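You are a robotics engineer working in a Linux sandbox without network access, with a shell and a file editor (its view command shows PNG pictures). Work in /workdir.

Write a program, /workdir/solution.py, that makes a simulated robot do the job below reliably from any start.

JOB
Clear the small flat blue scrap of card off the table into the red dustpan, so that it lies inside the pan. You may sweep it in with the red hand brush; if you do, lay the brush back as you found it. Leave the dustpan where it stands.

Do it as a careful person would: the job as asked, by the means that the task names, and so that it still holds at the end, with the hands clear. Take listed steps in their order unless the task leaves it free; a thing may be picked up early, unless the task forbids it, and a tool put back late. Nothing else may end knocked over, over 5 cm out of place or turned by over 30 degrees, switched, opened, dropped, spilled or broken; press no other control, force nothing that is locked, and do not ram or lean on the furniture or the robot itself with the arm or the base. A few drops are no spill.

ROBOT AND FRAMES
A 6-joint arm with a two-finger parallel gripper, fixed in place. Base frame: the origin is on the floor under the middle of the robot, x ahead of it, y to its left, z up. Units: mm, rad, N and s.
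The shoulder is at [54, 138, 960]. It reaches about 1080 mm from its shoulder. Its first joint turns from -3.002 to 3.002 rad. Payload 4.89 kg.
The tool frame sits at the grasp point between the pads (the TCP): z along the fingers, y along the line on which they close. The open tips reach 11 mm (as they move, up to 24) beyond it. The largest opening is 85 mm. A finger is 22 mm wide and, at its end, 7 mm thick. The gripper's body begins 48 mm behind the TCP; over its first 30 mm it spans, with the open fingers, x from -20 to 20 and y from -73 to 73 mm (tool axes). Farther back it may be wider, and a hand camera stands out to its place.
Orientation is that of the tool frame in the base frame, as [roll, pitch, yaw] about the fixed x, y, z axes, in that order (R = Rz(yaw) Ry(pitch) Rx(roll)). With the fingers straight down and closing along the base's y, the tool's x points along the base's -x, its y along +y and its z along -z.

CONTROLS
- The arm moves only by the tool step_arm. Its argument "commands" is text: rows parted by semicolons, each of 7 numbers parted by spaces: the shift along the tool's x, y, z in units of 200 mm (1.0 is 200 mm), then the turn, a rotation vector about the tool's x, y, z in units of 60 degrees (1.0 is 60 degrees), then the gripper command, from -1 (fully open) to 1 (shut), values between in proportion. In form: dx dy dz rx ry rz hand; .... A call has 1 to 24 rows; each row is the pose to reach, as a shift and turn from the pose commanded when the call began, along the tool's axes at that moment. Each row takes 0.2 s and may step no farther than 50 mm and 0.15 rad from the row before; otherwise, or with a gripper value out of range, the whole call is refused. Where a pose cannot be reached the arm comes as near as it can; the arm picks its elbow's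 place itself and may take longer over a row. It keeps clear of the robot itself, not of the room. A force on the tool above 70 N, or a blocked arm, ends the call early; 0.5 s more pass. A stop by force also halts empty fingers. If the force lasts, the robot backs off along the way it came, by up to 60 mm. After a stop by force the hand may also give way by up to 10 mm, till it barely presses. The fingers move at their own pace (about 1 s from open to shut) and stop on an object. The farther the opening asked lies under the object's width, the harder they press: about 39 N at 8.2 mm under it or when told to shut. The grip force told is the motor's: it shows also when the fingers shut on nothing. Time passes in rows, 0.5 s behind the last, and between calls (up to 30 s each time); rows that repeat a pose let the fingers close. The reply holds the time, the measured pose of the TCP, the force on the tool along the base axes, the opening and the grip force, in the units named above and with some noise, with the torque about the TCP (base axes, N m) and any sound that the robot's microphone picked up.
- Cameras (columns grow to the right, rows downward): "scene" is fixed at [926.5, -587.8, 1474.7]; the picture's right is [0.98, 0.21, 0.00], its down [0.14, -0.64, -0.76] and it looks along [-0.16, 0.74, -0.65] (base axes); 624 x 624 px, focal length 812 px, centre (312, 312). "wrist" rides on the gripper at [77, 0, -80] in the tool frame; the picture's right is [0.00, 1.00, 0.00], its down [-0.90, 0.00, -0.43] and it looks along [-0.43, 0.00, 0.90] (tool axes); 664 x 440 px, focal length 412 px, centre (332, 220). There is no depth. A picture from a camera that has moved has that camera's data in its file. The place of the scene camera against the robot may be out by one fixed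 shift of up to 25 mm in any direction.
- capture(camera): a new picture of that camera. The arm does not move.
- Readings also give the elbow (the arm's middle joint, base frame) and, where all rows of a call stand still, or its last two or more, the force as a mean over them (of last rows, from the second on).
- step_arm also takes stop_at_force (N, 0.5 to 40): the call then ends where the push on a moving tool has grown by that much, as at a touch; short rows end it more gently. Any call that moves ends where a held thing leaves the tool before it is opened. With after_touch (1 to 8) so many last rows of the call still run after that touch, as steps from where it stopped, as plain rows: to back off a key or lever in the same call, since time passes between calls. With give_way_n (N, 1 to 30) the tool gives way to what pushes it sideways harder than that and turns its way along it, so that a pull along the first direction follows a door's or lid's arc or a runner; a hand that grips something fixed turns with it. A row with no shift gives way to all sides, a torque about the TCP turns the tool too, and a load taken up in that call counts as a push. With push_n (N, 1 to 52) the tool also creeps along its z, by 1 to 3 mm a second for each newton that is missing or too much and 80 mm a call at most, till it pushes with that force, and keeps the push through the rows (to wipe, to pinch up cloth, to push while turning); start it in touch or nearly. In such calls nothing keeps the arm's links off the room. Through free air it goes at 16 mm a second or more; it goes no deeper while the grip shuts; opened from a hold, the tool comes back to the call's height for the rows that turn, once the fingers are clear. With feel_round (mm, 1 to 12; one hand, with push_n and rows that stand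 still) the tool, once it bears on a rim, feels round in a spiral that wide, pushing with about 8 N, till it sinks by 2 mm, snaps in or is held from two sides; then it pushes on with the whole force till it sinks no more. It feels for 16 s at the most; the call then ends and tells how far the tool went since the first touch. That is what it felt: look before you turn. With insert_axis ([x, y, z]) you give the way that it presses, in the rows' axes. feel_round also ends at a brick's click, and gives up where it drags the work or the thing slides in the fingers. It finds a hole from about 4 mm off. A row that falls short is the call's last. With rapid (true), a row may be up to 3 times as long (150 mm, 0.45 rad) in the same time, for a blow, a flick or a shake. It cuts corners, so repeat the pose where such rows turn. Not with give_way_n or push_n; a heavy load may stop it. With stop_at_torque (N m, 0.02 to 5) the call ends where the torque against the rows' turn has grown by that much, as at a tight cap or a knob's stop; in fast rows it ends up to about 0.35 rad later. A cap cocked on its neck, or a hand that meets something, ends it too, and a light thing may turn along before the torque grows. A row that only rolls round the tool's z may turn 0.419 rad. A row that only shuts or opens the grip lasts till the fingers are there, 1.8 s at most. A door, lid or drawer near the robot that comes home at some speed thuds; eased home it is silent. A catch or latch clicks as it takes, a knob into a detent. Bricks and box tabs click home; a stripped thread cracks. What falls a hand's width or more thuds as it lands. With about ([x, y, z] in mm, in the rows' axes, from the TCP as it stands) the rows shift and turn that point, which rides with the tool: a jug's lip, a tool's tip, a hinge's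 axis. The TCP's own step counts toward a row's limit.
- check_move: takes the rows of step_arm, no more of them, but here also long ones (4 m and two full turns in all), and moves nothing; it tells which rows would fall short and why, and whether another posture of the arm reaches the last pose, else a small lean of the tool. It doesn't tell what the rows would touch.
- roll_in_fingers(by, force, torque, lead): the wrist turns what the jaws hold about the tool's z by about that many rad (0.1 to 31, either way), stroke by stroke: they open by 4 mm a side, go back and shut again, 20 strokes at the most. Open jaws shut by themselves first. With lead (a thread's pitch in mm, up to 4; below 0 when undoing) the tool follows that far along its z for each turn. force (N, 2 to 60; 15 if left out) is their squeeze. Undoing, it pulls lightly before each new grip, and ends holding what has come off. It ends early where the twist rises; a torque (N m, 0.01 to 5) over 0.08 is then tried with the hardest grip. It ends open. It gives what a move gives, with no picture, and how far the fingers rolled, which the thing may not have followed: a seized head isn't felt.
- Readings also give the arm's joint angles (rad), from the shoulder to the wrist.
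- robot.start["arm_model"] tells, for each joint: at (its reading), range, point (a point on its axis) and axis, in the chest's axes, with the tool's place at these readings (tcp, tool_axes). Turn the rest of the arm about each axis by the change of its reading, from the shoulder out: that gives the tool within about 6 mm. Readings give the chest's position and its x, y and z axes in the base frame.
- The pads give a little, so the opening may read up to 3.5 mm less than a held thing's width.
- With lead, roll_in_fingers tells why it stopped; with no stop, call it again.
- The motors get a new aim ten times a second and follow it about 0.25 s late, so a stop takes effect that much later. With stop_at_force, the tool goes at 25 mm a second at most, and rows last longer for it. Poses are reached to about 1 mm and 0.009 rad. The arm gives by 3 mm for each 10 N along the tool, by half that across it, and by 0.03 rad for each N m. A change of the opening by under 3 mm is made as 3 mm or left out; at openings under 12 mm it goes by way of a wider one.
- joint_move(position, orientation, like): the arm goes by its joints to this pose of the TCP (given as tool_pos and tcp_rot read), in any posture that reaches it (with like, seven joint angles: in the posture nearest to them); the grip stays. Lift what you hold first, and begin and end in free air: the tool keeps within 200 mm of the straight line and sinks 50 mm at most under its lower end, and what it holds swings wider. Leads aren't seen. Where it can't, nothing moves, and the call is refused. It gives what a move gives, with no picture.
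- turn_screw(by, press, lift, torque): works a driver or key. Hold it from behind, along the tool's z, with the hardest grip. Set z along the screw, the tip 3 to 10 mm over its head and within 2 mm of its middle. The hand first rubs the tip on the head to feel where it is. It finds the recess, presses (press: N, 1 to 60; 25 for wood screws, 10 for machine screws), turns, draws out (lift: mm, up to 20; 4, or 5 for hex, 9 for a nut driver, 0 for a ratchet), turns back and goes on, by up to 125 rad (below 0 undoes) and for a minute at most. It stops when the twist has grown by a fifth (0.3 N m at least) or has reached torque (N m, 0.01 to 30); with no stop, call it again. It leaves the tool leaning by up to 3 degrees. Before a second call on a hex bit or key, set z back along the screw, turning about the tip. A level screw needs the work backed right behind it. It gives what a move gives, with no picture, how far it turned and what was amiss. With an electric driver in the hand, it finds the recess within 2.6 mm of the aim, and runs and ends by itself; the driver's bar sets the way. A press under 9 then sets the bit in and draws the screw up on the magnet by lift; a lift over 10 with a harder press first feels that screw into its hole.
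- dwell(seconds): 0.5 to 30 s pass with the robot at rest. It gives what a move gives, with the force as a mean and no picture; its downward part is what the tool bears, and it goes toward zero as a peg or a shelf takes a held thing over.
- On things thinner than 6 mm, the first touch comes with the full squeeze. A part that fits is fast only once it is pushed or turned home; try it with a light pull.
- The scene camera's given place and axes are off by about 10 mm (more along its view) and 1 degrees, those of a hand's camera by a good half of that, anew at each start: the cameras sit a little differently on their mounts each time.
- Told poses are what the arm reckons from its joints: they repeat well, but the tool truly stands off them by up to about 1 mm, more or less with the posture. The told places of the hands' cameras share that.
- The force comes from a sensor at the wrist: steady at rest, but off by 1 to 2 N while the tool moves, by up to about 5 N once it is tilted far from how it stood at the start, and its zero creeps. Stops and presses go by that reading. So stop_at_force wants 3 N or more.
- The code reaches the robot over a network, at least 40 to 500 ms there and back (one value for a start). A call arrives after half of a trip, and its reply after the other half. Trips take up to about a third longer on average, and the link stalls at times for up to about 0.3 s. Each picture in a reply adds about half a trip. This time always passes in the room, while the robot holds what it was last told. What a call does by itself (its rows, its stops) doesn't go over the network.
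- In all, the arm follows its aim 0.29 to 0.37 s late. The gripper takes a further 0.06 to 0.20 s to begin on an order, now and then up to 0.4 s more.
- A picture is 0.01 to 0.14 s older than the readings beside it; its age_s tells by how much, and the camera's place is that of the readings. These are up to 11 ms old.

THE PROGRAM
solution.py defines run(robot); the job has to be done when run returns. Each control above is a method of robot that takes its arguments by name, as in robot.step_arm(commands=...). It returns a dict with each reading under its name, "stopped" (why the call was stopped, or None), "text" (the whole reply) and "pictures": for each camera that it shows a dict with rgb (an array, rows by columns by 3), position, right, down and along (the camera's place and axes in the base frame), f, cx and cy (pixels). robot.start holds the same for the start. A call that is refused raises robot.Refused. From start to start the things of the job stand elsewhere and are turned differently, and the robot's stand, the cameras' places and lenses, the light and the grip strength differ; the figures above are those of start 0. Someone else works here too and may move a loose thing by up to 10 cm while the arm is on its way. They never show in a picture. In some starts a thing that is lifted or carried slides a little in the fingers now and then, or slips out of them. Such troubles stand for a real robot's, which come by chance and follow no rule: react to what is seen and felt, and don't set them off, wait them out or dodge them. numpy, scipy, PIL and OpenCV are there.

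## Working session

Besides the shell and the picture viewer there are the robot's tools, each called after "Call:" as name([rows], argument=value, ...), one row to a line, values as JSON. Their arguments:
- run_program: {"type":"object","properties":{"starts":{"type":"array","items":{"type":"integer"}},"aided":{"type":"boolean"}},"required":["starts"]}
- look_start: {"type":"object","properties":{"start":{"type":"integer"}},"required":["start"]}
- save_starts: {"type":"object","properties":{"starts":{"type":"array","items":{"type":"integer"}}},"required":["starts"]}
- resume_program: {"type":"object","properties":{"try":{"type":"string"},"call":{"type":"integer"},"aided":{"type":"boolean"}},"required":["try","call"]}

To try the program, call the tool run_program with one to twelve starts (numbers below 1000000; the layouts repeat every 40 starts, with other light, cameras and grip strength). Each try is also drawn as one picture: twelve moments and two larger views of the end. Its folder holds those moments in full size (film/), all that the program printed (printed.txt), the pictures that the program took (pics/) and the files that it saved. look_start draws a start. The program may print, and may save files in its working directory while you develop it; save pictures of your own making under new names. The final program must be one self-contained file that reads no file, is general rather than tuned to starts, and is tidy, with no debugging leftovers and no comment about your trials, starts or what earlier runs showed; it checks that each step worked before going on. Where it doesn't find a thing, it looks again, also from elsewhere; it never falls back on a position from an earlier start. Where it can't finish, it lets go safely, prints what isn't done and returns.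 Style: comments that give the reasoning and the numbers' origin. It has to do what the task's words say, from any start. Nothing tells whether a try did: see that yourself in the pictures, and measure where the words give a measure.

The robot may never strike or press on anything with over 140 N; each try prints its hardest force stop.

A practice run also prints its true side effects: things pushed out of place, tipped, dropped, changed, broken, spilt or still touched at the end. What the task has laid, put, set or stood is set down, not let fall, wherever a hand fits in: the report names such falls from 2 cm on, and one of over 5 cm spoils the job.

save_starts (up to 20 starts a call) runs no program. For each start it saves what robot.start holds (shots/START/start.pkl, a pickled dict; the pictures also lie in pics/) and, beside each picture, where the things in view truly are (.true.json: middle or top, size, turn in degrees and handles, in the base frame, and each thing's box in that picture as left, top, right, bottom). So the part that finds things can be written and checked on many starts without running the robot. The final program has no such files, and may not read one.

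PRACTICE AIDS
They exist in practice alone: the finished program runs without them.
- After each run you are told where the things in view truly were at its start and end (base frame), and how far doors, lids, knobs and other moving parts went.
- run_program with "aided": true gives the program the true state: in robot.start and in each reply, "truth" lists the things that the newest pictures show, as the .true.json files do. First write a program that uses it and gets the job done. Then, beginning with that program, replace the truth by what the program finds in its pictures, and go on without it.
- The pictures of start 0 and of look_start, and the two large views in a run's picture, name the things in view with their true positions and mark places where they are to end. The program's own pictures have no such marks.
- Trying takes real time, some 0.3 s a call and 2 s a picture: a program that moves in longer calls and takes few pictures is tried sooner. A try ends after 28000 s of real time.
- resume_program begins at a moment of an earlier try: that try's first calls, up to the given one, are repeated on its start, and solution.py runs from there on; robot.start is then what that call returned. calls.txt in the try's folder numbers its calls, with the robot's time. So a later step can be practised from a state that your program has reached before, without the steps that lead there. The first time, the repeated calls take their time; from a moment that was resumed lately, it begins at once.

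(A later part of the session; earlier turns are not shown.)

View /tmp/a.png

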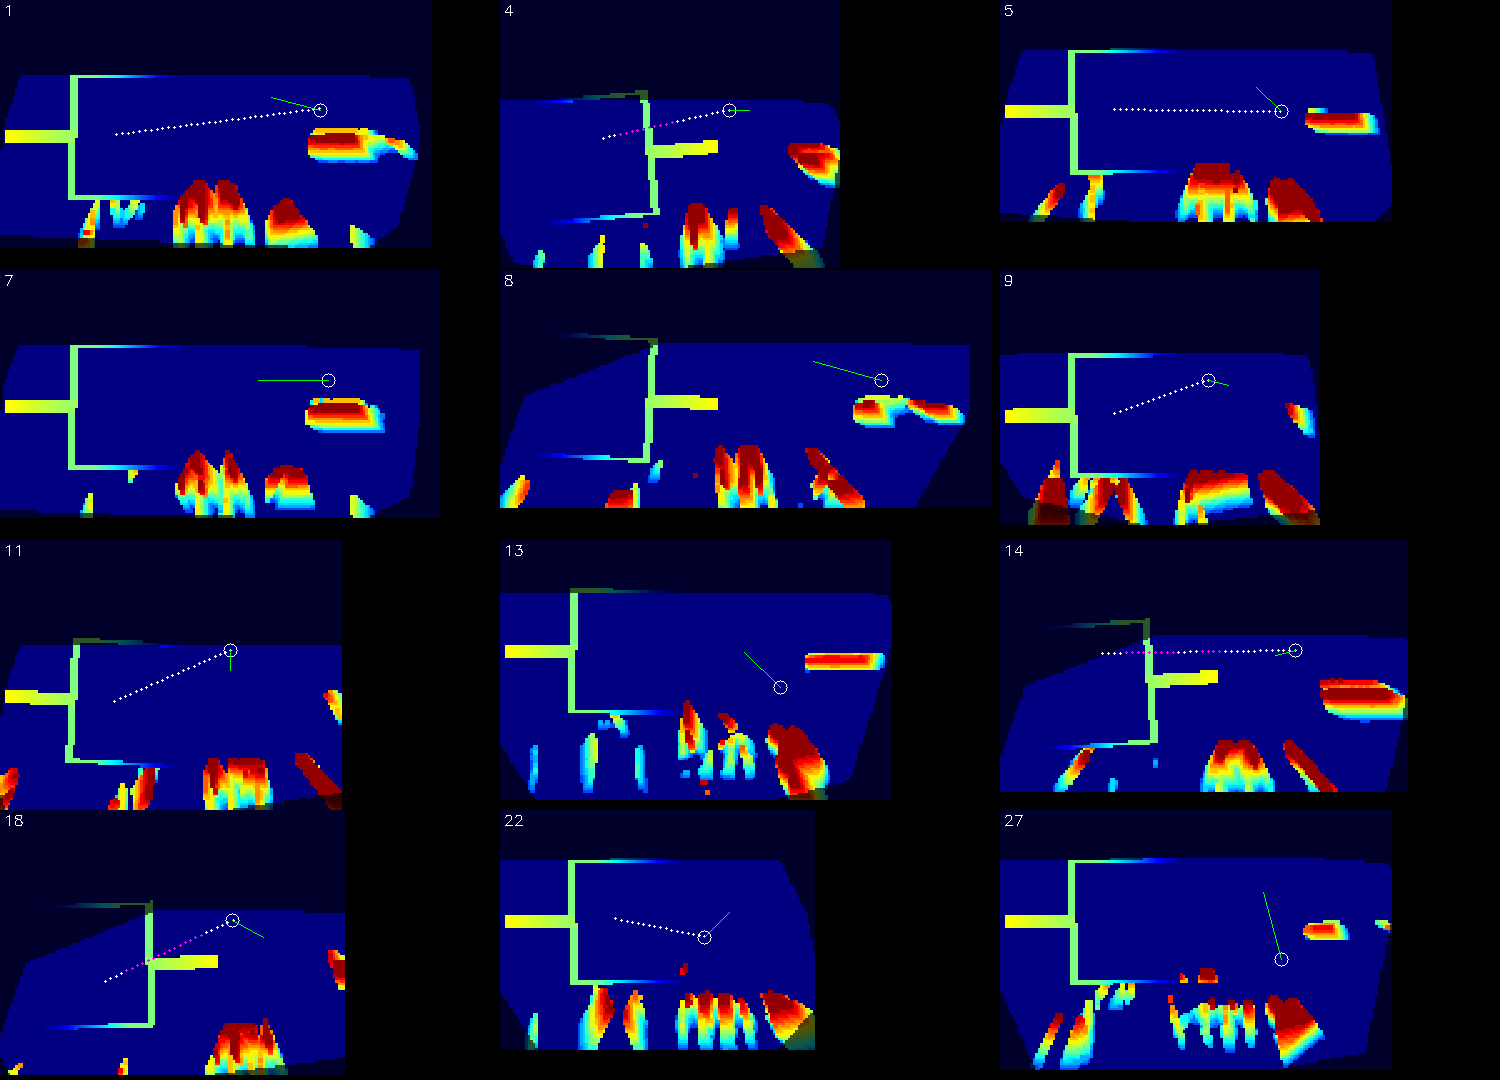

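```bash
cd /workdir && cat core.py
```

```text
"""Clear the blue scrap of card into the red dustpan.

The scrap is a stiff 4 mm slab, so the fingers lift it with a light pinch and set it down on
the pan's floor. That works whichever way the pan faces, and brush and pan stay untouched.

Units are mm, rad and N. A pose of the hand is [x, y, z, yaw, tilt]: the TCP's place, a turn
about the vertical (0: camera on the robot's side) and a lean about the closing line (positive:
fingers pointing away from the camera's side). So both fingertips are always level.
"""
from itertools import product

import cv2
import numpy as np
from scipy import ndimage
from scipy.optimize import least_squares, minimize
from scipy.spatial.transform import Rotation

UP = np.array([0.0, 0.0, 1.0])

# ---- The robot, from its description and its arm model ----
ARM_BASE = np.array([60.0, 0.0, 960.0])  # on the first joint's axis, at shoulder height
WRIST_LINKS = (242.0, 100.0, 133.0)      # from the TCP back along the last three joints' axes
MAX_SPAN = 803.0                         # upper arm and forearm are 817: keep the elbow bent
MAX_ROLL = 2.95                          # the last joint ends at 3.054
CAMERA = np.array([77.0, 0.0, -80.0])    # the wrist camera in the tool frame
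CAMERA_DOWN = -0.444                     # the tilt at which it looks straight down
FULL_OPEN = 85.0
# Per open finger, the rounded corners that show highest and innermost in the wrist picture.
TIP_CORNERS = np.array([[11.5, -45, 8], [-10, -43.2, 9], [11.5, 45, 8], [-10, 43.2, 9]])

# ---- The things' shapes, as measured ----
SCRAP_SIZE = np.array([35.0, 22.0, 4.0])
# The pan's frame: origin on the table under the middle of its floor, x toward the lip.
# Each part is the hull of its corners (x, +-y, z).
PAN_TRAY = [(-75, 122, 0), (-82, 122, 50), (-32, 122, 50), (122, 122, 3)]
PAN_HANDLE = [(-82, 11, 35), (-82, 11, 48), (-208, 9, 46), (-208, 9, 58)]
PAN_LIP = [(90, 120, 3), (133, 120, 0)]
PAN_FLOOR = 4.0                          # its height over the table
PAN_INSIDE = np.array([66.0, 96.0])      # a scrap with its middle in here is wholly on the floor

# ---- Margins ----
GAP = 14.0      # opening beyond the scrap: 7 a side, against an aim good to about 2
SQUEEZE = 2.0   # about 20 N, the lightest firm hold that these jaws have
ROOM = 12.0     # kept round the moving hand: twice the error of the obstacle map
TOUCH = 3.5     # just above the force sensor's noise in motion
SHUT = 3.0      # the opening for pressing: both tips fit on the scrap and don't squeeze
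ATTEMPTS = 8


class Setback(Exception):
    """A step did not work; the job goes on from a new look at the table."""


# ------------------------------------------------------------------ geometry

def turn(yaw):
    c, s = np.cos(yaw), np.sin(yaw)
    return np.array([[c, -s, 0], [s, c, 0], [0, 0, 1.0]])


def axes(pose):
    """The tool's axes, as columns, at a pose."""
    c, s = np.cos(pose[4]), np.sin(pose[4])
    return turn(pose[3]) @ np.array([[-c, 0, s], [0, 1, 0], [-s, 0, -c]])


def shifted(pose, by):
    return np.r_[pose[:3] + by, pose[3:]]


def backed(pose, distance):
    """The pose that lies so far back along the fingers."""
    return shifted(pose, -distance * axes(pose)[:, 2])


def wrapped(angle, period):
    return (angle + period / 2) % period - period / 2


def posture(pose):
    """The first joint, the last joint and the span from shoulder to wrist at a pose."""
    x, _, z = axes(pose).T
    wrist = pose[:3] - WRIST_LINKS[0] * z - ARM_BASE
    first = np.arctan2(wrist[1], wrist[0]) - np.arcsin(WRIST_LINKS[2] / np.hypot(*wrist[:2]))
    side = turn(first)[:, 1]
    out = np.cross(z, side)
    out /= np.linalg.norm(out)
    # The last joint is counted on through half a turn, so that no path crosses its stop.
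    roll = np.arctan2(x @ np.cross(out, z), -x @ out)
    roll = first - pose[3] + wrapped(roll - first + pose[3], 2 * np.pi)
    return first, roll, np.linalg.norm(wrist - WRIST_LINKS[1] * out - WRIST_LINKS[2] * side)


def reachable(pose):
    _, roll, span = posture(pose)
    return span < MAX_SPAN and abs(roll) < MAX_ROLL


def pulled_in(pose):
    """The pose, drawn level toward the robot as far as the arm's reach demands."""
    inward = (ARM_BASE - pose[:3]) * [1, 1, 0]
    while posture(pose)[2] >= MAX_SPAN:
        pose = shifted(pose, 5 * inward / np.linalg.norm(inward))
    return pose


def tip_length(opening):
    """How far the tips reach beyond the TCP. They swing on 57 mm links: 11 open, 24 shut."""
    return np.sqrt(57.15 ** 2 - (opening / 2 - 5.4) ** 2) - 32.9


def pinch_point(tilt, opening):
    """The place between the fingertips (tool frame) where a flat thing's middle belongs.

    A leaning 22 mm finger bears on a 4 mm edge only near its lower corner.
    """
    along = 8 * np.tanh(tilt / 0.2)
    sag = (11 - abs(along)) * abs(np.tan(tilt))  # that corner meets the table first
    return np.array([along, 0, tip_length(opening) + sag])


def hand_points(opening):
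    """Points over the hand in the tool frame: fingers, body, camera and plug housing."""
    half = opening / 2
    levels = [-130, -80, -50, -18, 0, tip_length(opening)]
    half_x = [42, 38, 20, 18, 11, 11]
    half_y = [42, 61 + half / 4, 61 + half / 4, half + 32, half + 14, half + 7]
    points = [(a * np.interp(z, levels, half_x), b * np.interp(z, levels, half_y), z)
              for z in np.linspace(levels[0], levels[-1], 13)
              for a in (-1, 0, 1) for b in np.linspace(-1, 1, 7)]
    points += product((60, 85, 110), (-22, 0, 22), (-115, -90, -68))
    points += product((-64, -45), (-18, 0, 18), (-105, -80, -56))
    return np.array(points, float)


def placed(points, thing):
    """Points of a thing [x, y, z of its foot, yaw] in the base frame."""
    return np.asarray(points, float) @ turn(thing[3]).T + thing[:3]


def mirrored(corners):
    return [(x, side * y, z) for x, y, z in corners for side in (-1, 1)]


# ------------------------------------------------------------------ pictures

class View:
    """A picture, its camera and its colour masks. `mount` corrects the camera's told pose."""

    def __init__(self, picture, mount=np.zeros(6)):
        self.told_place = np.array(picture["position"], float)
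        self.told_axes = np.array([picture[k] for k in ("right", "down", "along")], float).T
        self.focal = picture["f"]
        self.centre = np.array([picture["cx"], picture["cy"]]) - 0.5  # in pixel indices
        self.correct(mount)

        rgb = cv2.GaussianBlur(np.asarray(picture["rgb"], np.float32), (0, 0), 0.7)
        hue, saturation, value = cv2.split(cv2.cvtColor(rgb, cv2.COLOR_RGB2HSV))
        self.chroma = saturation * value
        # Hue and ratios to the picture's own bright level hold up under any exposure.
        bright = np.percentile(value, 93)
        self.red = ((hue < 14) | (hue > 335)) & (saturation > 0.3) & (value > 0.25 * bright)
        self.blue = rgb[..., 2] - rgb[..., 0] > 0.25 * rgb[..., 2] + 5
        self.dark = (value < 0.4 * bright) & ~self.red
        # Bristles have the wood's hue, but they are streaked where the wood is smooth.
        mean = cv2.blur(value, (7, 7))
        smooth = cv2.blur(value * value, (7, 7)) - mean * mean < (0.08 * mean) ** 2
        self.wood = (hue > 22) & (hue < 65) & (self.chroma > 0.18 * bright) & smooth

    def correct(self, mount):
        self.place = self.told_place + self.told_axes @ mount[:3]
        self.axes = self.told_axes @ Rotation.from_rotvec(mount[3:]).as_matrix()

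    def project(self, points):
        """Pixels (column, row); points behind the camera fall far outside the picture."""
        q = (points - self.place) @ self.axes
        return self.focal * q[..., :2] / np.maximum(q[..., 2:], 1.0) + self.centre

    def ray(self, pixels):
        offsets = (np.asarray(pixels) - self.centre) / self.focal
        return offsets @ self.axes[:, :2].T + self.axes[:, 2]

    def at_height(self, pixels, z):
        rays = self.ray(pixels)
        return self.place + rays * (z - self.place[2]) / rays[..., 2:]

    def sample(self, mask, points):
        """The mask's value at each point's pixel; False outside the picture."""
        u, v = np.moveaxis(np.round(self.project(points)).astype(int) + 1, -1, 0)
        framed = np.pad(mask, 1)
        return framed[v.clip(0, len(framed) - 1), u.clip(0, framed.shape[1] - 1)]

    def draw(self, canvas, points, value):
        corners = np.round(self.project(points).clip(-2000, 2000) * 16).astype(np.int32)
        cv2.fillConvexPoly(canvas, cv2.convexHull(corners), value, cv2.LINE_8, 4)


def opened(mask, size):
    return cv2.morphologyEx(mask.astype(np.uint8), cv2.MORPH_OPEN, np.ones((size, size))) > 0


def grown(mask, size):
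    return cv2.dilate(mask.astype(np.uint8), np.ones((size, size))) > 0


def calibrate(views, tool_place, tool_axes):
    """The wrist camera's mounting error and the mask of the open fingers.

    The camera sits up to 15 mm off its told place, more than the pinch can take. The fingers
    are the pixels that stay colourless while the table passes behind them; matching their
    tips to the tool's true shape removes the error where it counts. The tool's pose is that
    of the last view. Returns None if the tips don't show as they should.
    """
    chroma = np.max([view.chroma for view in views], axis=0)
    height, width = chroma.shape
    _, labels = cv2.connectedComponents(
        opened(chroma < 0.5 * np.median(chroma[height // 2:]), 5).astype(np.uint8))
    seen, fingers = [], np.zeros(chroma.shape, bool)
    for left, foot in ((True, labels[-1, :width // 2]), (False, labels[-1, width // 2:])):
        if not foot.any():
            return None
        finger = labels == np.bincount(foot[foot > 0]).argmax()
        rows, columns = np.nonzero(finger)
        tip = columns[rows < rows.min() + 60]  # 60 px span the finger's end
        seen += [rows.min() - 0.5, tip.max() + 0.5 if left else tip.min() - 0.5]
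        fingers |= finger
    corners = TIP_CORNERS @ tool_axes.T + tool_place
    spread = np.array([4, 4, 8, 0.008, 0.008, 0.008])  # the mount's usual error

    def misfit(scaled):
        views[-1].correct(scaled * spread)
        return np.r_[views[-1].project(corners)[range(4), [1, 0, 1, 0]] - seen, scaled]

    fit = least_squares(misfit, np.zeros(6))
    return (fit.x * spread, grown(fingers, 7)) if np.abs(fit.fun).max() < 4.5 else None


# ------------------------------------------------------------------ the scrap

SCRAP_CORNERS = np.array(list(product((-0.49, 0.49), (-0.485, 0.485), (0, 1)))) * SCRAP_SIZE
DIRECTIONS = np.array([[np.cos(a), np.sin(a)] for a in np.arange(16) * np.pi / 8])
BLUR_LOSS = 1.4  # px that a blurred edge loses to the blue threshold


def fit_scrap(sightings, guess, height_spread):
    """The scrap's [x, y, z, yaw] from (view, outline) pairs, and the misfit in px.

    An outline is a blob's extent in 16 directions. The height is held to the guess's within
    `height_spread`; beyond that, it follows from the scrap's size and from parallax.
    """
    def misfit(scrap):
        corners = placed(SCRAP_CORNERS, scrap)
        errors = [(view.project(corners) @ DIRECTIONS.T).max(0) - outline - BLUR_LOSS
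                  for view, outline in sightings]
        return np.r_[np.concatenate(errors), (scrap[2] - guess[2]) / height_spread]

    fit = least_squares(lambda change: misfit(guess + change), np.zeros(4), x_scale=[3, 3, 9, 0.1])
    return guess + fit.x, np.sqrt(np.mean(fit.fun ** 2))


def find_scrap(view, height=None, height_spread=1000.0):
    """The blue blob that best matches the scrap lying flat: (scrap, sighting) or None."""
    count, labels, stats, centres = cv2.connectedComponentsWithStats(
        opened(view.blue, 3).astype(np.uint8))
    # The outline may be off by this share of the blob's size. With the height known, the
    # size itself rules out other things, and a corner may be hidden by the bristles.
    best, least = None, 0.035 if height is None else 0.06
    for k in range(1, count):
        left, top, width, tall, area = stats[k]
        cut_off = (min(left, top) == 0 or top + tall == len(labels)
                   or left + width == labels.shape[1])
        ray = view.ray(centres[k])
        if area < 100 or cut_off or ray[2] > -0.3:
            continue
        pixels = np.argwhere(labels == k)[:, ::-1].astype(np.int32)
        if area < 0.9 * cv2.contourArea(cv2.convexHull(pixels)):  # hollow, like a mug
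            continue
        depth = view.focal * np.sqrt(-ray[2] * SCRAP_SIZE[0] * SCRAP_SIZE[1] / area)
        z = view.place[2] + depth * ray[2] if height is None else height
        flat = view.at_height(pixels, z)
        lengthwise = np.linalg.eigh(np.cov(flat[:, :2].T))[1][:, -1]
        guess = np.r_[flat.mean(axis=0), np.arctan2(lengthwise[1], lengthwise[0])]
        sighting = (view, (pixels @ DIRECTIONS.T).max(0))
        scrap, misfit = fit_scrap([sighting], guess, height_spread)
        misfit = (misfit - 0.25) / np.sqrt(area)  # a quarter pixel is mere grain
        # A table top lies well below the hand and within the arm's working range.
        on_table = 500 < scrap[2] < 1000 and np.hypot(*(scrap[:2] - ARM_BASE[:2])) < 1150
        if misfit < least and on_table:
            best, least = (scrap, sighting), misfit
    return best


def refine_scrap(scrap, sighting, earlier):
    """Add those earlier sightings that show the scrap at the same place; they fix its height."""
    agreeing = [other for other in earlier if fit_scrap([sighting, other], scrap, 15)[1] < 1.5]
    return fit_scrap([sighting] + agreeing, scrap, 15)[0]


# ------------------------------------------------------------------ the pan

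def draw_pan(view, pan):
    """The pan as this view would show it: 1 where red, 2 on the black lip."""
    canvas = np.zeros(view.red.shape, np.uint8)
    for part, value in ((PAN_TRAY, 1), (PAN_LIP, 2), (PAN_HANDLE, 1)):
        view.draw(canvas, placed(mirrored(part), pan), value)
    return canvas


def find_pan(views, fingers, table):
    """The pan's [x, y, z, yaw] whose outline best covers the red and the black, or None."""
    votes = [[np.where(fingers, 0, 2 * mask - 1).astype(np.float32)
              for mask in (view.red, view.dark)] for view in views]

    def cover(guess):
        """Per part, the pixels that agree less those that don't, and all its pixels."""
        total = np.zeros((2, 2))
        for view, vote in zip(views, votes):
            canvas = draw_pan(view, np.r_[guess[:2], table, guess[2]])
            for k in (0, 1):
                inside = vote[k][canvas == k + 1]
                total[k] += inside.sum(), np.count_nonzero(inside)
        return total

    # The point deepest in the red is on the pan's floor: the brush is only 36 mm wide.
    depths = [ndimage.distance_transform_edt(np.pad(view.red, 1))[1:-1, 1:-1] for view in views]
    k = int(np.argmax([depth.max() for depth in depths]))
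    pixel = np.unravel_index(depths[k].argmax(), depths[k].shape)[::-1]
< truncated lines 329-524 >
...h[:, 2] += heights
        cost = np.sum(heights - lifts[0]) + 1.5 * abs(aside) + 40 * abs(swing)
        if cost < least and clear.any(axis=0).all() and all(map(reachable, path)):
            best, least = path, cost
    return best


# ------------------------------------------------------------------ the arm

class Arm:
    """Moves to absolute poses and keeps the newest readings."""

    def __init__(self, robot):
        self.robot = robot
        self.reading = robot.start
        self.opening = FULL_OPEN

    def measured(self):
        return (np.array(self.reading["tool_pos"], float),
                Rotation.from_euler("xyz", self.reading["tcp_rot"]).as_matrix())

    def pose(self):
        place, tool = self.measured()
        joints = self.reading["joint angles"]
        rough = joints[0] - joints[-1]  # tells which way round the hand has been turned
        yaw = rough + wrapped(np.arctan2(-tool[0, 1], tool[1, 1]) - rough, 2 * np.pi)
        return np.r_[place, yaw, np.arctan2(-tool[2, 0], -tool[2, 2])]

    def holding(self):
        """The jaws stop at the opening asked, so they press only on something between them."""
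        return self.reading["grasp_force"] > 3 and self.reading["grip_width"] > 12

    def _step(self, rows, **options):
        grip = 1 - 2 * self.opening / FULL_OPEN
        text = ";".join(" ".join(f"{value:.5f}" for value in (*row, grip)) for row in rows)
        self.reading = self.robot.step_arm(commands=text, **options)
        return self.reading["stopped"]

    def grip(self, opening):
        self.opening = opening
        self._step([np.zeros(6)])

    def follow(self, path, stride=30.0, **options):
        """Go through these poses in straight lines. Returns why it stopped early, or None."""
        steps = []
        for start, end in zip([self.pose(), *path], path):
            count = max(np.linalg.norm((end - start)[:3]) / stride,
                        np.linalg.norm((end - start)[3:]) / 0.12)  # a row may turn 0.15
            steps += list(np.linspace(start, end, int(count) + 2)[1:])
        for first in range(0, len(steps), 24):
            place, tool = self.measured()
            rows = [np.r_[(step[:3] - place) @ tool / 200,
                          Rotation.from_matrix(tool.T @ axes(step)).as_rotvec() / (np.pi / 3)]
                    for step in steps[first:first + 24]]
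            stopped = self._step(rows, **options)
            if stopped:
                return stopped
        return None

    def move(self, *path, **options):
        stopped = self.follow(path, **options)
        if stopped or np.linalg.norm((self.pose() - path[-1])[:3]) > 6:
            raise Setback(f"a move did not arrive ({stopped})")

    def touch_down(self, depth):
        """Sink by at most `depth`, in short rows for a gentle stop. True if it touched."""
        target = shifted(self.pose(), -depth * UP)
        return bool(self.follow([target], stride=1.5, stop_at_force=TOUCH))

    def swing(self, pose):
        """Go by the joints, high over the table: on a straight line, a turn of the leaning
        hand would pass out of reach."""
        like = list(self.robot.start["joint angles"])
        like[0], like[-1], _ = map(float, posture(pose))
        self.reading = self.robot.joint_move(
            position=pose[:3].tolist(), like=like,
            orientation=Rotation.from_matrix(axes(pose)).as_euler("xyz").tolist())
        if np.linalg.norm((self.pose() - pose)[:3]) > 10:
            raise Setback(f"the arm did not arrive ({self.reading['stopped']})")


# ------------------------------------------------------------------ the job

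class Job:
    def __init__(self, robot):
        self.robot = robot
        self.arm = Arm(robot)
        self.mount = np.zeros(6)
        self.fingers = None    # their mask in the wrist picture, once it is calibrated
        self.scene = None      # the scene picture from the time of the last survey
        self.low = False       # whether the hand is down among the things

    def look(self, camera="wrist"):
        picture = self.robot.capture(camera=camera)["pictures"][camera]
        return View(picture, self.mount) if camera == "wrist" else View(picture)

    def look_out(self, bearing):
        """A wide view of the table: hand upright, as far out as it gets at this height."""
        self.arm.swing(np.r_[ARM_BASE + turn(bearing) @ [740, 0, 220], bearing, 0])
        return self.look()

    def look_down(self, spot):
        """A view from 340 mm straight above a spot, which shows the room round it."""
        def view_pose(yaw):
            pose = np.r_[spot[:3] + 340 * UP, yaw, CAMERA_DOWN]
            pose = shifted(pose, -axes(pose) @ CAMERA)
            near = pulled_in(pose)
            return np.linalg.norm(near - pose) + 10 * abs(yaw - self.arm.pose()[3]), near

        options = [view_pose(yaw) for yaw in np.radians(np.arange(-180, 181, 15))]
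        self.arm.swing(min((o for o in options if reachable(o[1])), key=lambda o: o[0])[1])
        return self.look()

    def search(self):
        """Look along the table, ever more widely, till scrap and pan have both been seen."""
        views = []
        side = np.sign(self.arm.pose()[1]) or 1
        for bearings in ((15, 0, -15), (-35, 35), (55, -55)):
            views += [self.look_out(side * np.radians(bearing)) for bearing in bearings]
            if self.fingers is None:
                calibration = calibrate(views, *self.arm.measured())
                if calibration is None:
                    continue
                self.mount, self.fingers = calibration
                for view in views:
                    view.correct(self.mount)
            found = [match for match in map(find_scrap, views) if match]
            if not found:
                found = self.search_hidden(views)
            if found:
                sightings = [sighting for _, sighting in found]
                scrap = refine_scrap(found[-1][0], sightings[-1], sightings[:-1])
                if find_pan(views, self.fingers, scrap[2]) is not None:
                    return views, scrap, sightings
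        raise Setback("the scrap and the dustpan were not both found")

    def search_hidden(self, views):
        """Brush and pan may hide the scrap from the robot's side: look down from above, first
        where the scene camera shows it, then along the far end of the arm's reach."""
        hint = find_scrap(self.look("scene"))
        spots = [hint[0]] if hint else []
        spots += [ARM_BASE + turn(bearing) @ [1000, 0, -100] for bearing in (0.4, 0, -0.4)]
        for spot in spots:
            views.append(self.look_down(spot))
            match = find_scrap(views[-1])
            if match:
                return [match]
        return []

    def survey(self):
        """Where scrap and pan are now, and the views that show it."""
        self.scene = self.look("scene")
        views, rough, sightings = self.search()
        views.append(self.look_down(rough))
        match = find_scrap(views[-1], rough[2], 15)
        if match is None or np.linalg.norm((match[0] - rough)[:2]) > 30:
            raise Setback("the scrap is no longer where it was seen")
        scrap = refine_scrap(*match, sightings)
        pan = find_pan(views, self.fingers, scrap[2])
        if pan is None:
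            raise Setback("the dustpan is no longer where it was seen")
        return views, scrap, pan

    def map_obstacles(self, views, scrap, pan):
        """Seen from one side only, a neighbour seems to tower over the scrap: if there is one
        within the hand's span, look from beyond it as well."""
        obstacles = Obstacles(views, self.fingers, scrap, pan)
        toward = obstacles.nearest(scrap)
        distance = np.linalg.norm(toward)
        if distance > 130:
            return obstacles
        beyond = scrap[:3] + toward * (1 + 90 / max(distance, 1))
        return Obstacles(views + [self.look_down(beyond)], self.fingers, scrap, pan)

    def check_unmoved(self):
        """Someone may shift the pan or the brush. The fixed camera then shows red where wood
        was, or the reverse; the arm passing in front is neither colour."""
        now = self.look("scene")
        changed = (now.red & self.scene.wood) | (now.wood & self.scene.red)
        if opened(changed, 7).sum() > 250:  # a shift of 1 cm makes several times that
            raise Setback("the dustpan or the brush has been moved")

    def aim(self, scrap, pose, opening, height_spread):
        """Find the scrap again from here; returns it and the pose, fitted to it anew."""
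        match = find_scrap(self.look(), scrap[2], height_spread)
        if match is None:
            raise Setback("the scrap is not in front of the fingers")
        seen = match[0]
        twist = wrapped(seen[3] - scrap[3], np.pi)
        if np.linalg.norm((seen - scrap)[:2]) > 12 or abs(twist) > 0.2:
            raise Setback("the scrap has been moved")
        return seen, pinch_pose(seen, pose[3] + twist, pose[4], opening)

    def approach(self, scrap, pose, opening, last_look):
        """Come in along the fingers, aiming twice on the way; the nearer, the better."""
        # A joint move may sink by 50 mm, so it ends well above everything.
        self.arm.swing(pulled_in(backed(pose, 200)))
        self.arm.grip(opening)
        self.low = True
        self.arm.move(backed(pose, 90))
        scrap, pose = self.aim(scrap, pose, opening, 6)
        self.check_unmoved()
        self.arm.move(backed(pose, last_look), stride=15)
        return self.aim(scrap, pose, opening, 4)

    def slide(self, scrap, pose, shift):
        """Press on the scrap and draw it along. The next survey shows whether it followed."""
        arm = self.arm
        # From nearer than this, the shut fingers would hide the scrap.
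        scrap, pose = self.approach(scrap, pose, SHUT, last_look=60)
        arm.move(backed(pose, 18), stride=8, stop_at_force=2 * TOUCH)
        if not arm.touch_down(22):
            raise Setback("the fingers did not meet the scrap")
        pressed = shifted(arm.pose(), -2 * UP)  # the arm gives 3 mm for 10 N: about 6 N
        arm.move(pressed, shifted(pressed, shift), stride=5, stop_at_force=25)

    def pick(self, scrap, pinch, width):
        """Pinch the scrap. Returns the hand's pose then, and the table's height as felt."""
        arm, opening = self.arm, width + GAP
        scrap, pinch = self.approach(scrap, pinch, opening, last_look=35)

        # The edge to be gripped is 4 mm high, so the table's height is felt, not estimated.
        arm.move(shifted(pinch, 12 * UP), stride=8, stop_at_force=2 * TOUCH)
        for _ in range(3):
            if not arm.touch_down(22):
                raise Setback("the fingers did not meet the table")
            scrap[2] += arm.pose()[2] - pinch[2]
            scrap, pinch = self.aim(scrap, pinch, opening, 0.7)
            along, across, _ = (pinch - arm.pose())[:3] @ turn(pinch[3])
            if abs(along) < 4 and abs(across) < 3 and abs(pinch[3] - arm.pose()[3]) < 0.08:
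                break
            arm.move(shifted(arm.pose(), 8 * UP), shifted(pinch, 8 * UP), stride=5)
        else:
            raise Setback("the fingers did not come down beside the scrap")

        # The tips reach farther as they shut: rise by that much and a little more.
        arm.move(shifted(arm.pose(), (tip_length(width) - tip_length(opening) + 0.7) * UP))
        arm.grip(width - SQUEEZE)
        if not arm.holding() or abs(arm.reading["grip_width"] - width) > 3:
            raise Setback("the pinch missed")
        return arm.pose(), scrap[2]

    def carry(self, path, pan):
        """Lift and follow the path, with a look at the pan before the hand gets to it."""
        near_pan = np.linalg.norm(path[:, :2] - pan[:2], axis=1) < 210
        entry = max(int(near_pan.argmax()), 1)
        for leg, stride in ((path[:1], 6), (path[1:entry], 15), (path[entry:], 15)):
            if len(leg):
                self.arm.move(*leg, stride=stride)
                if not self.arm.holding():
                    raise Setback("the scrap slipped out")
                self.check_unmoved()

    def set_down(self):
        """Lower the scrap till it bears, then open just enough to free it."""
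        arm = self.arm
        if not any(arm.touch_down(33) or not arm.holding() for _ in range(4)):
            raise Setback("nothing was felt under the scrap")
        arm.move(shifted(arm.pose(), 0.5 * UP))
        arm.grip(arm.opening + GAP)

    def withdraw(self):
        """Set down what is held, back out along the fingers and open them above everything."""
        arm = self.arm
        if not self.low:
            return
        if arm.holding():
            self.set_down()
        start = shifted(arm.pose(), 8 * UP)  # first up and off the scrap
        arm.follow([start, *(pulled_in(backed(start, distance)) for distance in (60, 130, 200))])
        self.low = False
        arm.grip(FULL_OPEN)

    def scrap_lies_in(self, pan):
        """Judge scrap and pan in one new picture from above."""
        view = self.look_down(pan)
        pan = find_pan([view], self.fingers, pan[2])
        if pan is None:
            return False
        match = find_scrap(view, pan[2] + PAN_FLOOR, 10)
        return match is not None and in_pan(match[0], pan)

    def attempt(self):
        """One round from a new survey. True if the scrap is then seen inside the pan."""
        views, scrap, pan = self.survey()
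        if in_pan(scrap, pan):
            return True
        obstacles = self.map_obstacles(views, scrap, pan)
        pinch = plan_pinch(scrap, pan, obstacles, least_room=10)
        if pinch is None:
            slide = plan_slide(scrap, obstacles)
            if slide is not None:
                print("Drawing the scrap into the open first.")
                self.slide(scrap, *slide)
                return False
            pinch = plan_pinch(scrap, pan, obstacles, least_room=2)
        if pinch is None:
            raise Setback("there is no room for the hand at the scrap")
        pose, table = self.pick(scrap, *pinch)
        obstacles.origin[2] = pan[2] = table
        path = plan_carry(pose, pinch[1], pan, obstacles)
        if path is None:
            raise Setback("there is no clear way to the pan")
        self.carry(path, pan)
        self.withdraw()
        return self.scrap_lies_in(pan)


def run(robot):
    job = Job(robot)
    for _ in range(ATTEMPTS):
        try:
            job.withdraw()
            if job.attempt():
                print("Done: the scrap lies inside the dustpan.")
                return
        except (Setback, robot.Refused) as reason:
            print(f"Setback: {reason}.")
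    try:
        job.withdraw()
    except (Setback, robot.Refused) as reason:
        print(f"The hand could not be drawn back: {reason}.")
    print("Not done: the scrap could not be put into the dustpan.")
```

```bash
cd /workdir && cat tail.py && cat offline.py && ls runs data
```

```text
# DEV
import pickle as _pk
def _log(*a):
    with open('log.txt','a') as f, np.printoptions(precision=1,suppress=True,linewidth=200): print(*a,file=f)
def _wrap(cls,name,fn):
    old=getattr(cls,name)
    def new(self,*a,**k):
        r=old(self,*a,**k); fn(self,a,r); return r
    setattr(cls,name,new)
_d=lambda p: np.r_[p[:3],np.degrees(p[3:])]
_wrap(Job,'survey',lambda s,a,r:_log('t',s.arm.reading['time_s'],'scrap',_d(r[1]),'pan',_d(r[2]),'mount',s.mount[:3]))
_n=[0]
_oi=Obstacles.__init__
def _init(s,views,fingers,scrap,pan):
    _oi(s,views,fingers,scrap,pan); _n[0]+=1
    _pk.dump(([(v.told_place,v.place,v.axes) for v in views],fingers,scrap.copy(),pan.copy()),open('obst%d.pkl'%_n[0],'wb'))
Obstacles.__init__=_init
_op=plan_pinch
def plan_pinch(scrap,pan,ob,least_room):
    r=_op(scrap,pan,ob,least_room); _log(' pinch',r and (np.degrees(r[0][3:]),int(r[1]),'room %.0f'%room_on_way_in(r[0],r[1]+GAP,ob))); return r
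_os=plan_slide
def plan_slide(scrap,ob):
    r=_os(scrap,ob); _log(' slide',r and (np.degrees(r[0][3:]),r[1],'room %.0f'%room_on_way_in(shifted(r[0],4*UP),SHUT,ob))); return r
_wrap(Job,'slide',lambda s,a,r:_log(' slid',_d(s.arm.pose()),s.arm.reading['force']))
_wrap(Job,'aim',lambda s,a,r:_log('  aim',_d(r[0]),'off',_d(r[1]-s.arm.pose())))
_wrap(Job,'pick',lambda s,a,r:_log(' picked t',s.arm.reading['time_s'],_d(r[0]),s.arm.reading['grip_width'],s.arm.reading['grasp_force'],s.arm.reading['force']))
_oc=Job.carry
def _carry(s,path,pan):
    _log(' carry to',_d(path[-1]),'lift max %.0f'%(path[:,2].max()-s.arm.pose()[2])); return _oc(s,path,pan)
Job.carry=_carry
_wrap(Job,'set_down',lambda s,a,r:_log(' set t',s.arm.reading['time_s'],_d(s.arm.pose())))
import pickle,time,sys,cv2,numpy as np
from core import *
np.set_printoptions(precision=0,suppress=True,linewidth=200)
ims=[]
for i in [1,4,5,7,8,9,11,13,14,18,22,27]:
    d=pickle.load(open(f'data/{i}.pkl','rb')); V=d['views']
    views=[View(v['pic']) for v in V]
    mount,fing=calibrate(views[:3],np.array(V[2]['tool_pos']),Rotation.from_euler('xyz',V[2]['tcp_rot']).as_matrix())
    for v in views: v.correct(mount)
    found=[m for m in map(find_scrap,views[:3]) if m]; sg=[s for _,s in found]
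    rough=refine_scrap(found[-1][0],sg[-1],sg[:-1]); m=find_scrap(views[3],rough[2],15); scrap=refine_scrap(*m,sg)
    pan=find_pan(views[:4],fing,scrap[2]); t1=time.time()
    ob=Obstacles(views[:4],fing,scrap,pan); P=plan_pinch(scrap,pan,ob,10); S=plan_slide(scrap,ob)
    print(i,P and (np.degrees(P[0][3:]),int(P[1]),int(room_on_way_in(P[0],P[1]+GAP,ob))),S and (np.degrees(S[0][3:]),S[1],int(room_on_way_in(S[0],SHUT,ob))),'%.1f'%(time.time()-t1))
    im=cv2.applyColorMap((ob.heights*2.5).astype(np.uint8),cv2.COLORMAP_JET); im[ob.to_edge<0]//=3; im=cv2.resize(im,None,fx=2.5,fy=2.5,interpolation=cv2.INTER_NEAREST)
    px=lambda p:(int((p[1]-ob.origin[1])/2),int((p[0]-ob.origin[0])/2))
    cv2.circle(im,px(scrap),7,(255,255,255))
    if P:
        for p in plan_carry(*P,pan,ob): cv2.circle(im,px(p),1,(255,255,255) if p[2]-P[0][2]<45 else (255,0,255),-1)
    if S: cv2.line(im,px(scrap),px(scrap[:3]+S[1]),(0,255,0))
    cv2.putText(im,str(i),(3,15),0,.5,(255,255,255)); c=np.zeros((270,500,3),np.uint8); c[:im.shape[0],:im.shape[1]]=im[:270,:500]; ims.append(c)
cv2.imwrite('/tmp/a.png',np.vstack([np.hstack(ims[k:k+3]) for k in range(0,12,3)]))
data:
1.pkl
11.pkl
13.pkl
14.pkl
18.pkl
22.pkl
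27.pkl
4.pkl
5.pkl
7.pkl
8.pkl
9.pkl

runs:
003_start0
004_start1
004_start11
004_start13
004_start14
004_start18
004_start22
004_start27
004_start4
004_start5
004_start7
004_start8
004_start9
005_start1
005_start13
005_start22
005_start27
005_start4
005_start5
005_start7
005_start8
006_start1
006_start13
006_start27
006_start8
```

```bash
cd /workdir && sed -n 325,530p core.py
```

```text
    depths = [ndimage.distance_transform_edt(np.pad(view.red, 1))[1:-1, 1:-1] for view in views]
    k = int(np.argmax([depth.max() for depth in depths]))
    pixel = np.unravel_index(depths[k].argmax(), depths[k].shape)[::-1]
    middle = views[k].at_height(pixel, table)[:2]
    guesses = sorted((np.r_[middle, yaw] for yaw in np.arange(16) * np.pi / 8),
                     key=lambda guess: -cover(guess)[:, 0].sum())
    for guess in guesses[:4]:
        simplex = guess + np.vstack([np.zeros(3), np.diag([20, 20, 0.2])])
        fit = minimize(lambda g: -cover(g)[:, 0].sum(), guess, method="Nelder-Mead",
                       options=dict(initial_simplex=simplex, xatol=0.3, fatol=30)).x
        agree, area = cover(fit).T
        if area.min() > 1000 and np.all(agree > [0.88, 0.6] * area):
            return np.r_[fit[:2], table, fit[2]]
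    return None


def in_pan(scrap, pan):
    return bool(np.all(np.abs((scrap[:3] - pan[:3]) @ turn(pan[3]))[:2] < PAN_INSIDE))


def pan_heights(points, pan):
    """The height of the pan's walls and handle at these places; -1 beside the pan."""
    x, y, _ = np.moveaxis((points - pan[:3]) @ turn(pan[3]), -1, 0)
    y = np.abs(y)
    tray = (x > -85) & (x < 135) & (y < 125)
    wall = tray & ((y > 117) | (x < -70))  # the comb on the back wall counts as wall
    heights = np.where(wall, np.interp(x, [-32, 122], [51, 4]), np.where(tray, 0, -1))
    return np.where((x <= -70) & (x > -212) & (y < 13), np.interp(x, [-210, -80], [64, 54]), heights)


# ------------------------------------------------------------------ free space and planning

class Obstacles:
    """A map of the table round the scrap and the pan, and of what stands on it.

    A cell is taken if every view of it shows the same kind of thing there, red or other,
    rather than the bare table or floor behind. What is taken counts down to the table.
    The pan, being hollow, comes from its model.
    """

    CELL = 5.0
    HEIGHT = 100.0  # above this the hand is over the brush (78), a mug (92) and the like

    def __init__(self, views, fingers, scrap, pan):
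        low = np.minimum(scrap[:2], pan[:2]) - 220
        high = np.maximum(scrap[:2], pan[:2]) + 220
        self.origin = np.r_[low, pan[2]]
        shape = (np.r_[high - low, self.HEIGHT] / self.CELL).astype(int) + 1
        cells = self.origin + self.CELL * np.moveaxis(np.indices(shape), 0, -1)
        ground = cells[:, :, 0]

        # The table's top: wood at the same spot from two sides, which the floor can't mimic.
        wood = sum(view.sample(view.wood & ~fingers, ground).astype(int) for view in views) > 1
        outline = cv2.convexHull(np.argwhere(opened(wood, 7))[:, ::-1].astype(np.int32))
        table = cv2.fillConvexPoly(np.zeros(wood.shape, np.uint8), outline, 1)
        corners = ground[outline[:, 0, 1], outline[:, 0, 0]]
        # Only on the robot's side of it does the floor show.
        corners = np.vstack([corners, corners + (corners - ARM_BASE) * [1, 1, 0]])

        seen, red, other = np.zeros((3, *shape), int)
        for view in views:
            over_table = np.zeros(view.red.shape, np.uint8)
            view.draw(over_table, corners, 1)
            view.draw(over_table, placed(SCRAP_CORNERS * [1.3, 1.5, 1], scrap), 0)
            known = ~fingers & ~grown(draw_pan(view, pan), 15)
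            # Opening drops mere edges; filling keeps wood-coloured contents, such as eggs.
            things = (over_table > 0) & ~view.wood & ~grown(view.red, 5) & known
            things = opened(ndimage.binary_fill_holes(things) & (over_table > 0), 11)
            seen += view.sample(known, cells)
            red += view.sample(known & grown(view.red, 5), cells)
            other += view.sample(known & grown(things, 5), cells)
        taken = (seen > 1) & (np.maximum(red, other) == seen)  # one view gives no depth
        levels = np.arange(shape[2]) * self.CELL
        heights = ndimage.grey_opening((taken * levels).max(axis=2), size=2)
        heights[heights < 20] = 0  # shadows and fringes of bristles
        of_pan = pan_heights(ground, pan)
        self.heights = np.where(of_pan >= 0, of_pan, heights)

        def distance_to(mask):
            return (ndimage.distance_transform_edt(~mask) - 0.5) * self.CELL

        self.distance = distance_to(levels < self.heights[..., None])
        self.to_edge = distance_to(table == 0)
        self.to_things = distance_to((self.heights > 0) | (of_pan >= 0))

    def at(self, field, places):
        index = np.moveaxis((places - self.origin) / self.CELL, -1, 0)[:field.ndim]
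        return ndimage.map_coordinates(field, index, order=1, mode="nearest")

    def nearest(self, spot):
        """The level vector from a spot to the nearest obstacle that the hand could meet."""
        offsets = self.origin[:2] + self.CELL * np.argwhere(self.heights > 30) - spot[:2]
        return np.r_[offsets[np.linalg.norm(offsets, axis=1).argmin()], 0]

    def room(self, poses, points):
        """Per pose, the least distance from these points of the hand to any obstacle."""
        places = np.array([points @ axes(pose).T + pose[:3] for pose in poses])
        above = np.maximum(places[..., 2] - self.origin[2] - self.HEIGHT, 0)
        return np.hypot(self.at(self.distance, places).clip(0), above).min(axis=1)


def pinch_pose(scrap, yaw, tilt, opening):
    """The pose with the fingertips on the table on either side of the scrap."""
    pose = np.r_[scrap[:3], yaw, tilt]
    return shifted(pose, -axes(pose) @ pinch_point(tilt, opening))


def room_on_way_in(pose, opening, obstacles):
    """The room round the hand as it comes in along the fingers; -1 if the arm falls short."""
    way = [backed(pose, distance) for distance in (0, 25, 50, 90)]
    return obstacles.room(way, hand_points(opening)).min() if all(map(reachable, way)) else -1


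def plan_pinch(scrap, pan, obstacles, least_room):
    """The best pinch from which the pan can be reached: (pose, width held) or None.

    Upright and across the narrow side is best. The hand leans only where the arm would
    fall short or a neighbour is in the way; beyond 24 degrees the camera nears the table.
    """
    options = []
    for quarter, tilt in product(range(-3, 4), np.radians(np.arange(-24, 25, 6))):
        width = SCRAP_SIZE[0 if quarter % 2 else 1]
        yaw = wrapped(scrap[3], np.pi) + quarter * np.pi / 2
        pose = pinch_pose(scrap, yaw, tilt, width + GAP)
        room = room_on_way_in(pose, width + GAP, obstacles)
        if room >= least_room:
            merit = min(room, 2 * ROOM) - 18 * abs(tilt) - 0.4 * width - 0.7 * abs(yaw)
            options.append((merit, pose, width))
    for _, pose, width in sorted(options, key=lambda option: -option[0]):
        if plan_carry(pose, width, pan, obstacles) is not None:
            return pose, width
    return None


def plan_slide(scrap, obstacles):
    """How to draw the scrap into the open with shut fingers: (pose, shift) or None.

    Pressing on its top needs no room beside it and suits any yaw, so the hand can lean
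    away from a neighbour, or toward the robot to reach farther. With the camera uppermost
    it may lean by 36 degrees.
    """
    presses = []
    for yaw, tilt in product(np.radians(np.arange(-195, 196, 15)),
                             np.radians([-36, -30, -24, -12, 0, 12, 24])):
        pose = pinch_pose(scrap, yaw, tilt, SHUT)
        room = room_on_way_in(shifted(pose, SCRAP_SIZE[2] * UP), SHUT, obstacles)
        if room > 0:
            presses.append((min(room, 2 * ROOM) - 8 * abs(tilt) - 0.3 * abs(yaw), room, pose))
    presses.sort(key=lambda press: -press[0])

    def openness(spot):
        """The hand is 70 mm to each side, and upright it reaches 850 mm out."""
        return (min(obstacles.at(obstacles.to_things, spot[None])[0], 100)
                + 0.5 * min(obstacles.at(obstacles.to_edge, spot[None])[0], 45)
                - 0.6 * max(np.hypot(*(spot - ARM_BASE)[:2]) - 850, 0))

    shifts = [turn(bearing) @ [length, 0, 0]
              for bearing in np.arange(24) * np.pi / 12 for length in (40, 70, 100, 140)]
    shifts.sort(key=lambda shift: 0.12 * np.linalg.norm(shift) - openness(scrap[:3] + shift))
    shares = np.linspace(0, 1, 12)[:, None]
    for shift in shifts:
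        track = scrap[:3] + shares * shift
        # The scrap (21 mm to a corner) must stay clear, or at least get no nearer than it is.
        margins = [obstacles.at(field, track) for field in (obstacles.to_things, obstacles.to_edge)]
        if (openness(track[-1]) < openness(track[0]) + 5
                or any(margin.min() < min(margin[0] - 2, 30) for margin in margins)):
            continue
        for _, room, pose in presses[:12]:
            way = [shifted(pose, by + SCRAP_SIZE[2] * UP) for by in shares * shift]
            if (obstacles.room(way, hand_points(SHUT)).min() >= min(room - 1, ROOM)
                    and room_on_way_in(way[-1], SHUT, obstacles) > 0):
                return pose, shift
    return None


def plan_carry(pinch, width, pan, obstacles):
    """Poses from above the pinch to above the pan's floor, or None.

    The scrap stays level, and as low as the things below allow, so that it can't fall far.
    """
    points = hand_points(width)
    held = pinch_point(pinch[4], width)
    lifts = np.arange(17, 120, 6)  # the lowest clears the lip by ROOM
    needed = min(ROOM, obstacles.room([pinch], points)[0] - 1)
    best, least = None, np.inf
    for aside, swing in product((0, -35, 35, -60, 60), (0, -0.4, 0.4, -0.8, 0.8, -1.4, 1.4)):
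        end = np.r_[placed([10, aside, 0], pan), pinch[3] + swing, pinch[4]]
        end = shifted(end, -axes(end) @ held)
        end[2] = pinch[2]
        if not reachable(backed(end, 70)) or obstacles.room([end], points)[0] < 1.5 * ROOM:
            continue
        count = int(max(np.linalg.norm((end - pinch)[:2]) / 12, abs(swing) / 0.06)) + 2
        path = np.linspace(pinch, end, count)
        # Right beside the pinch there may be less room than the rest of the way must have.
        wanted = np.minimum(ROOM, needed + np.arange(count))
        clear = np.array([obstacles.room([shifted(pose, lift * UP) for pose in path], points)
                          >= wanted for lift in lifts])
        heights = ndimage.maximum_filter1d(lifts[clear.argmax(axis=0)], 3)
        path[:, 2] += heights
        cost = np.sum(heights - lifts[0]) + 1.5 * abs(aside) + 40 * abs(swing)
        if cost < least and clear.any(axis=0).all() and all(map(reachable, path)):
            best, least = path, cost
    return best


# ------------------------------------------------------------------ the arm
```

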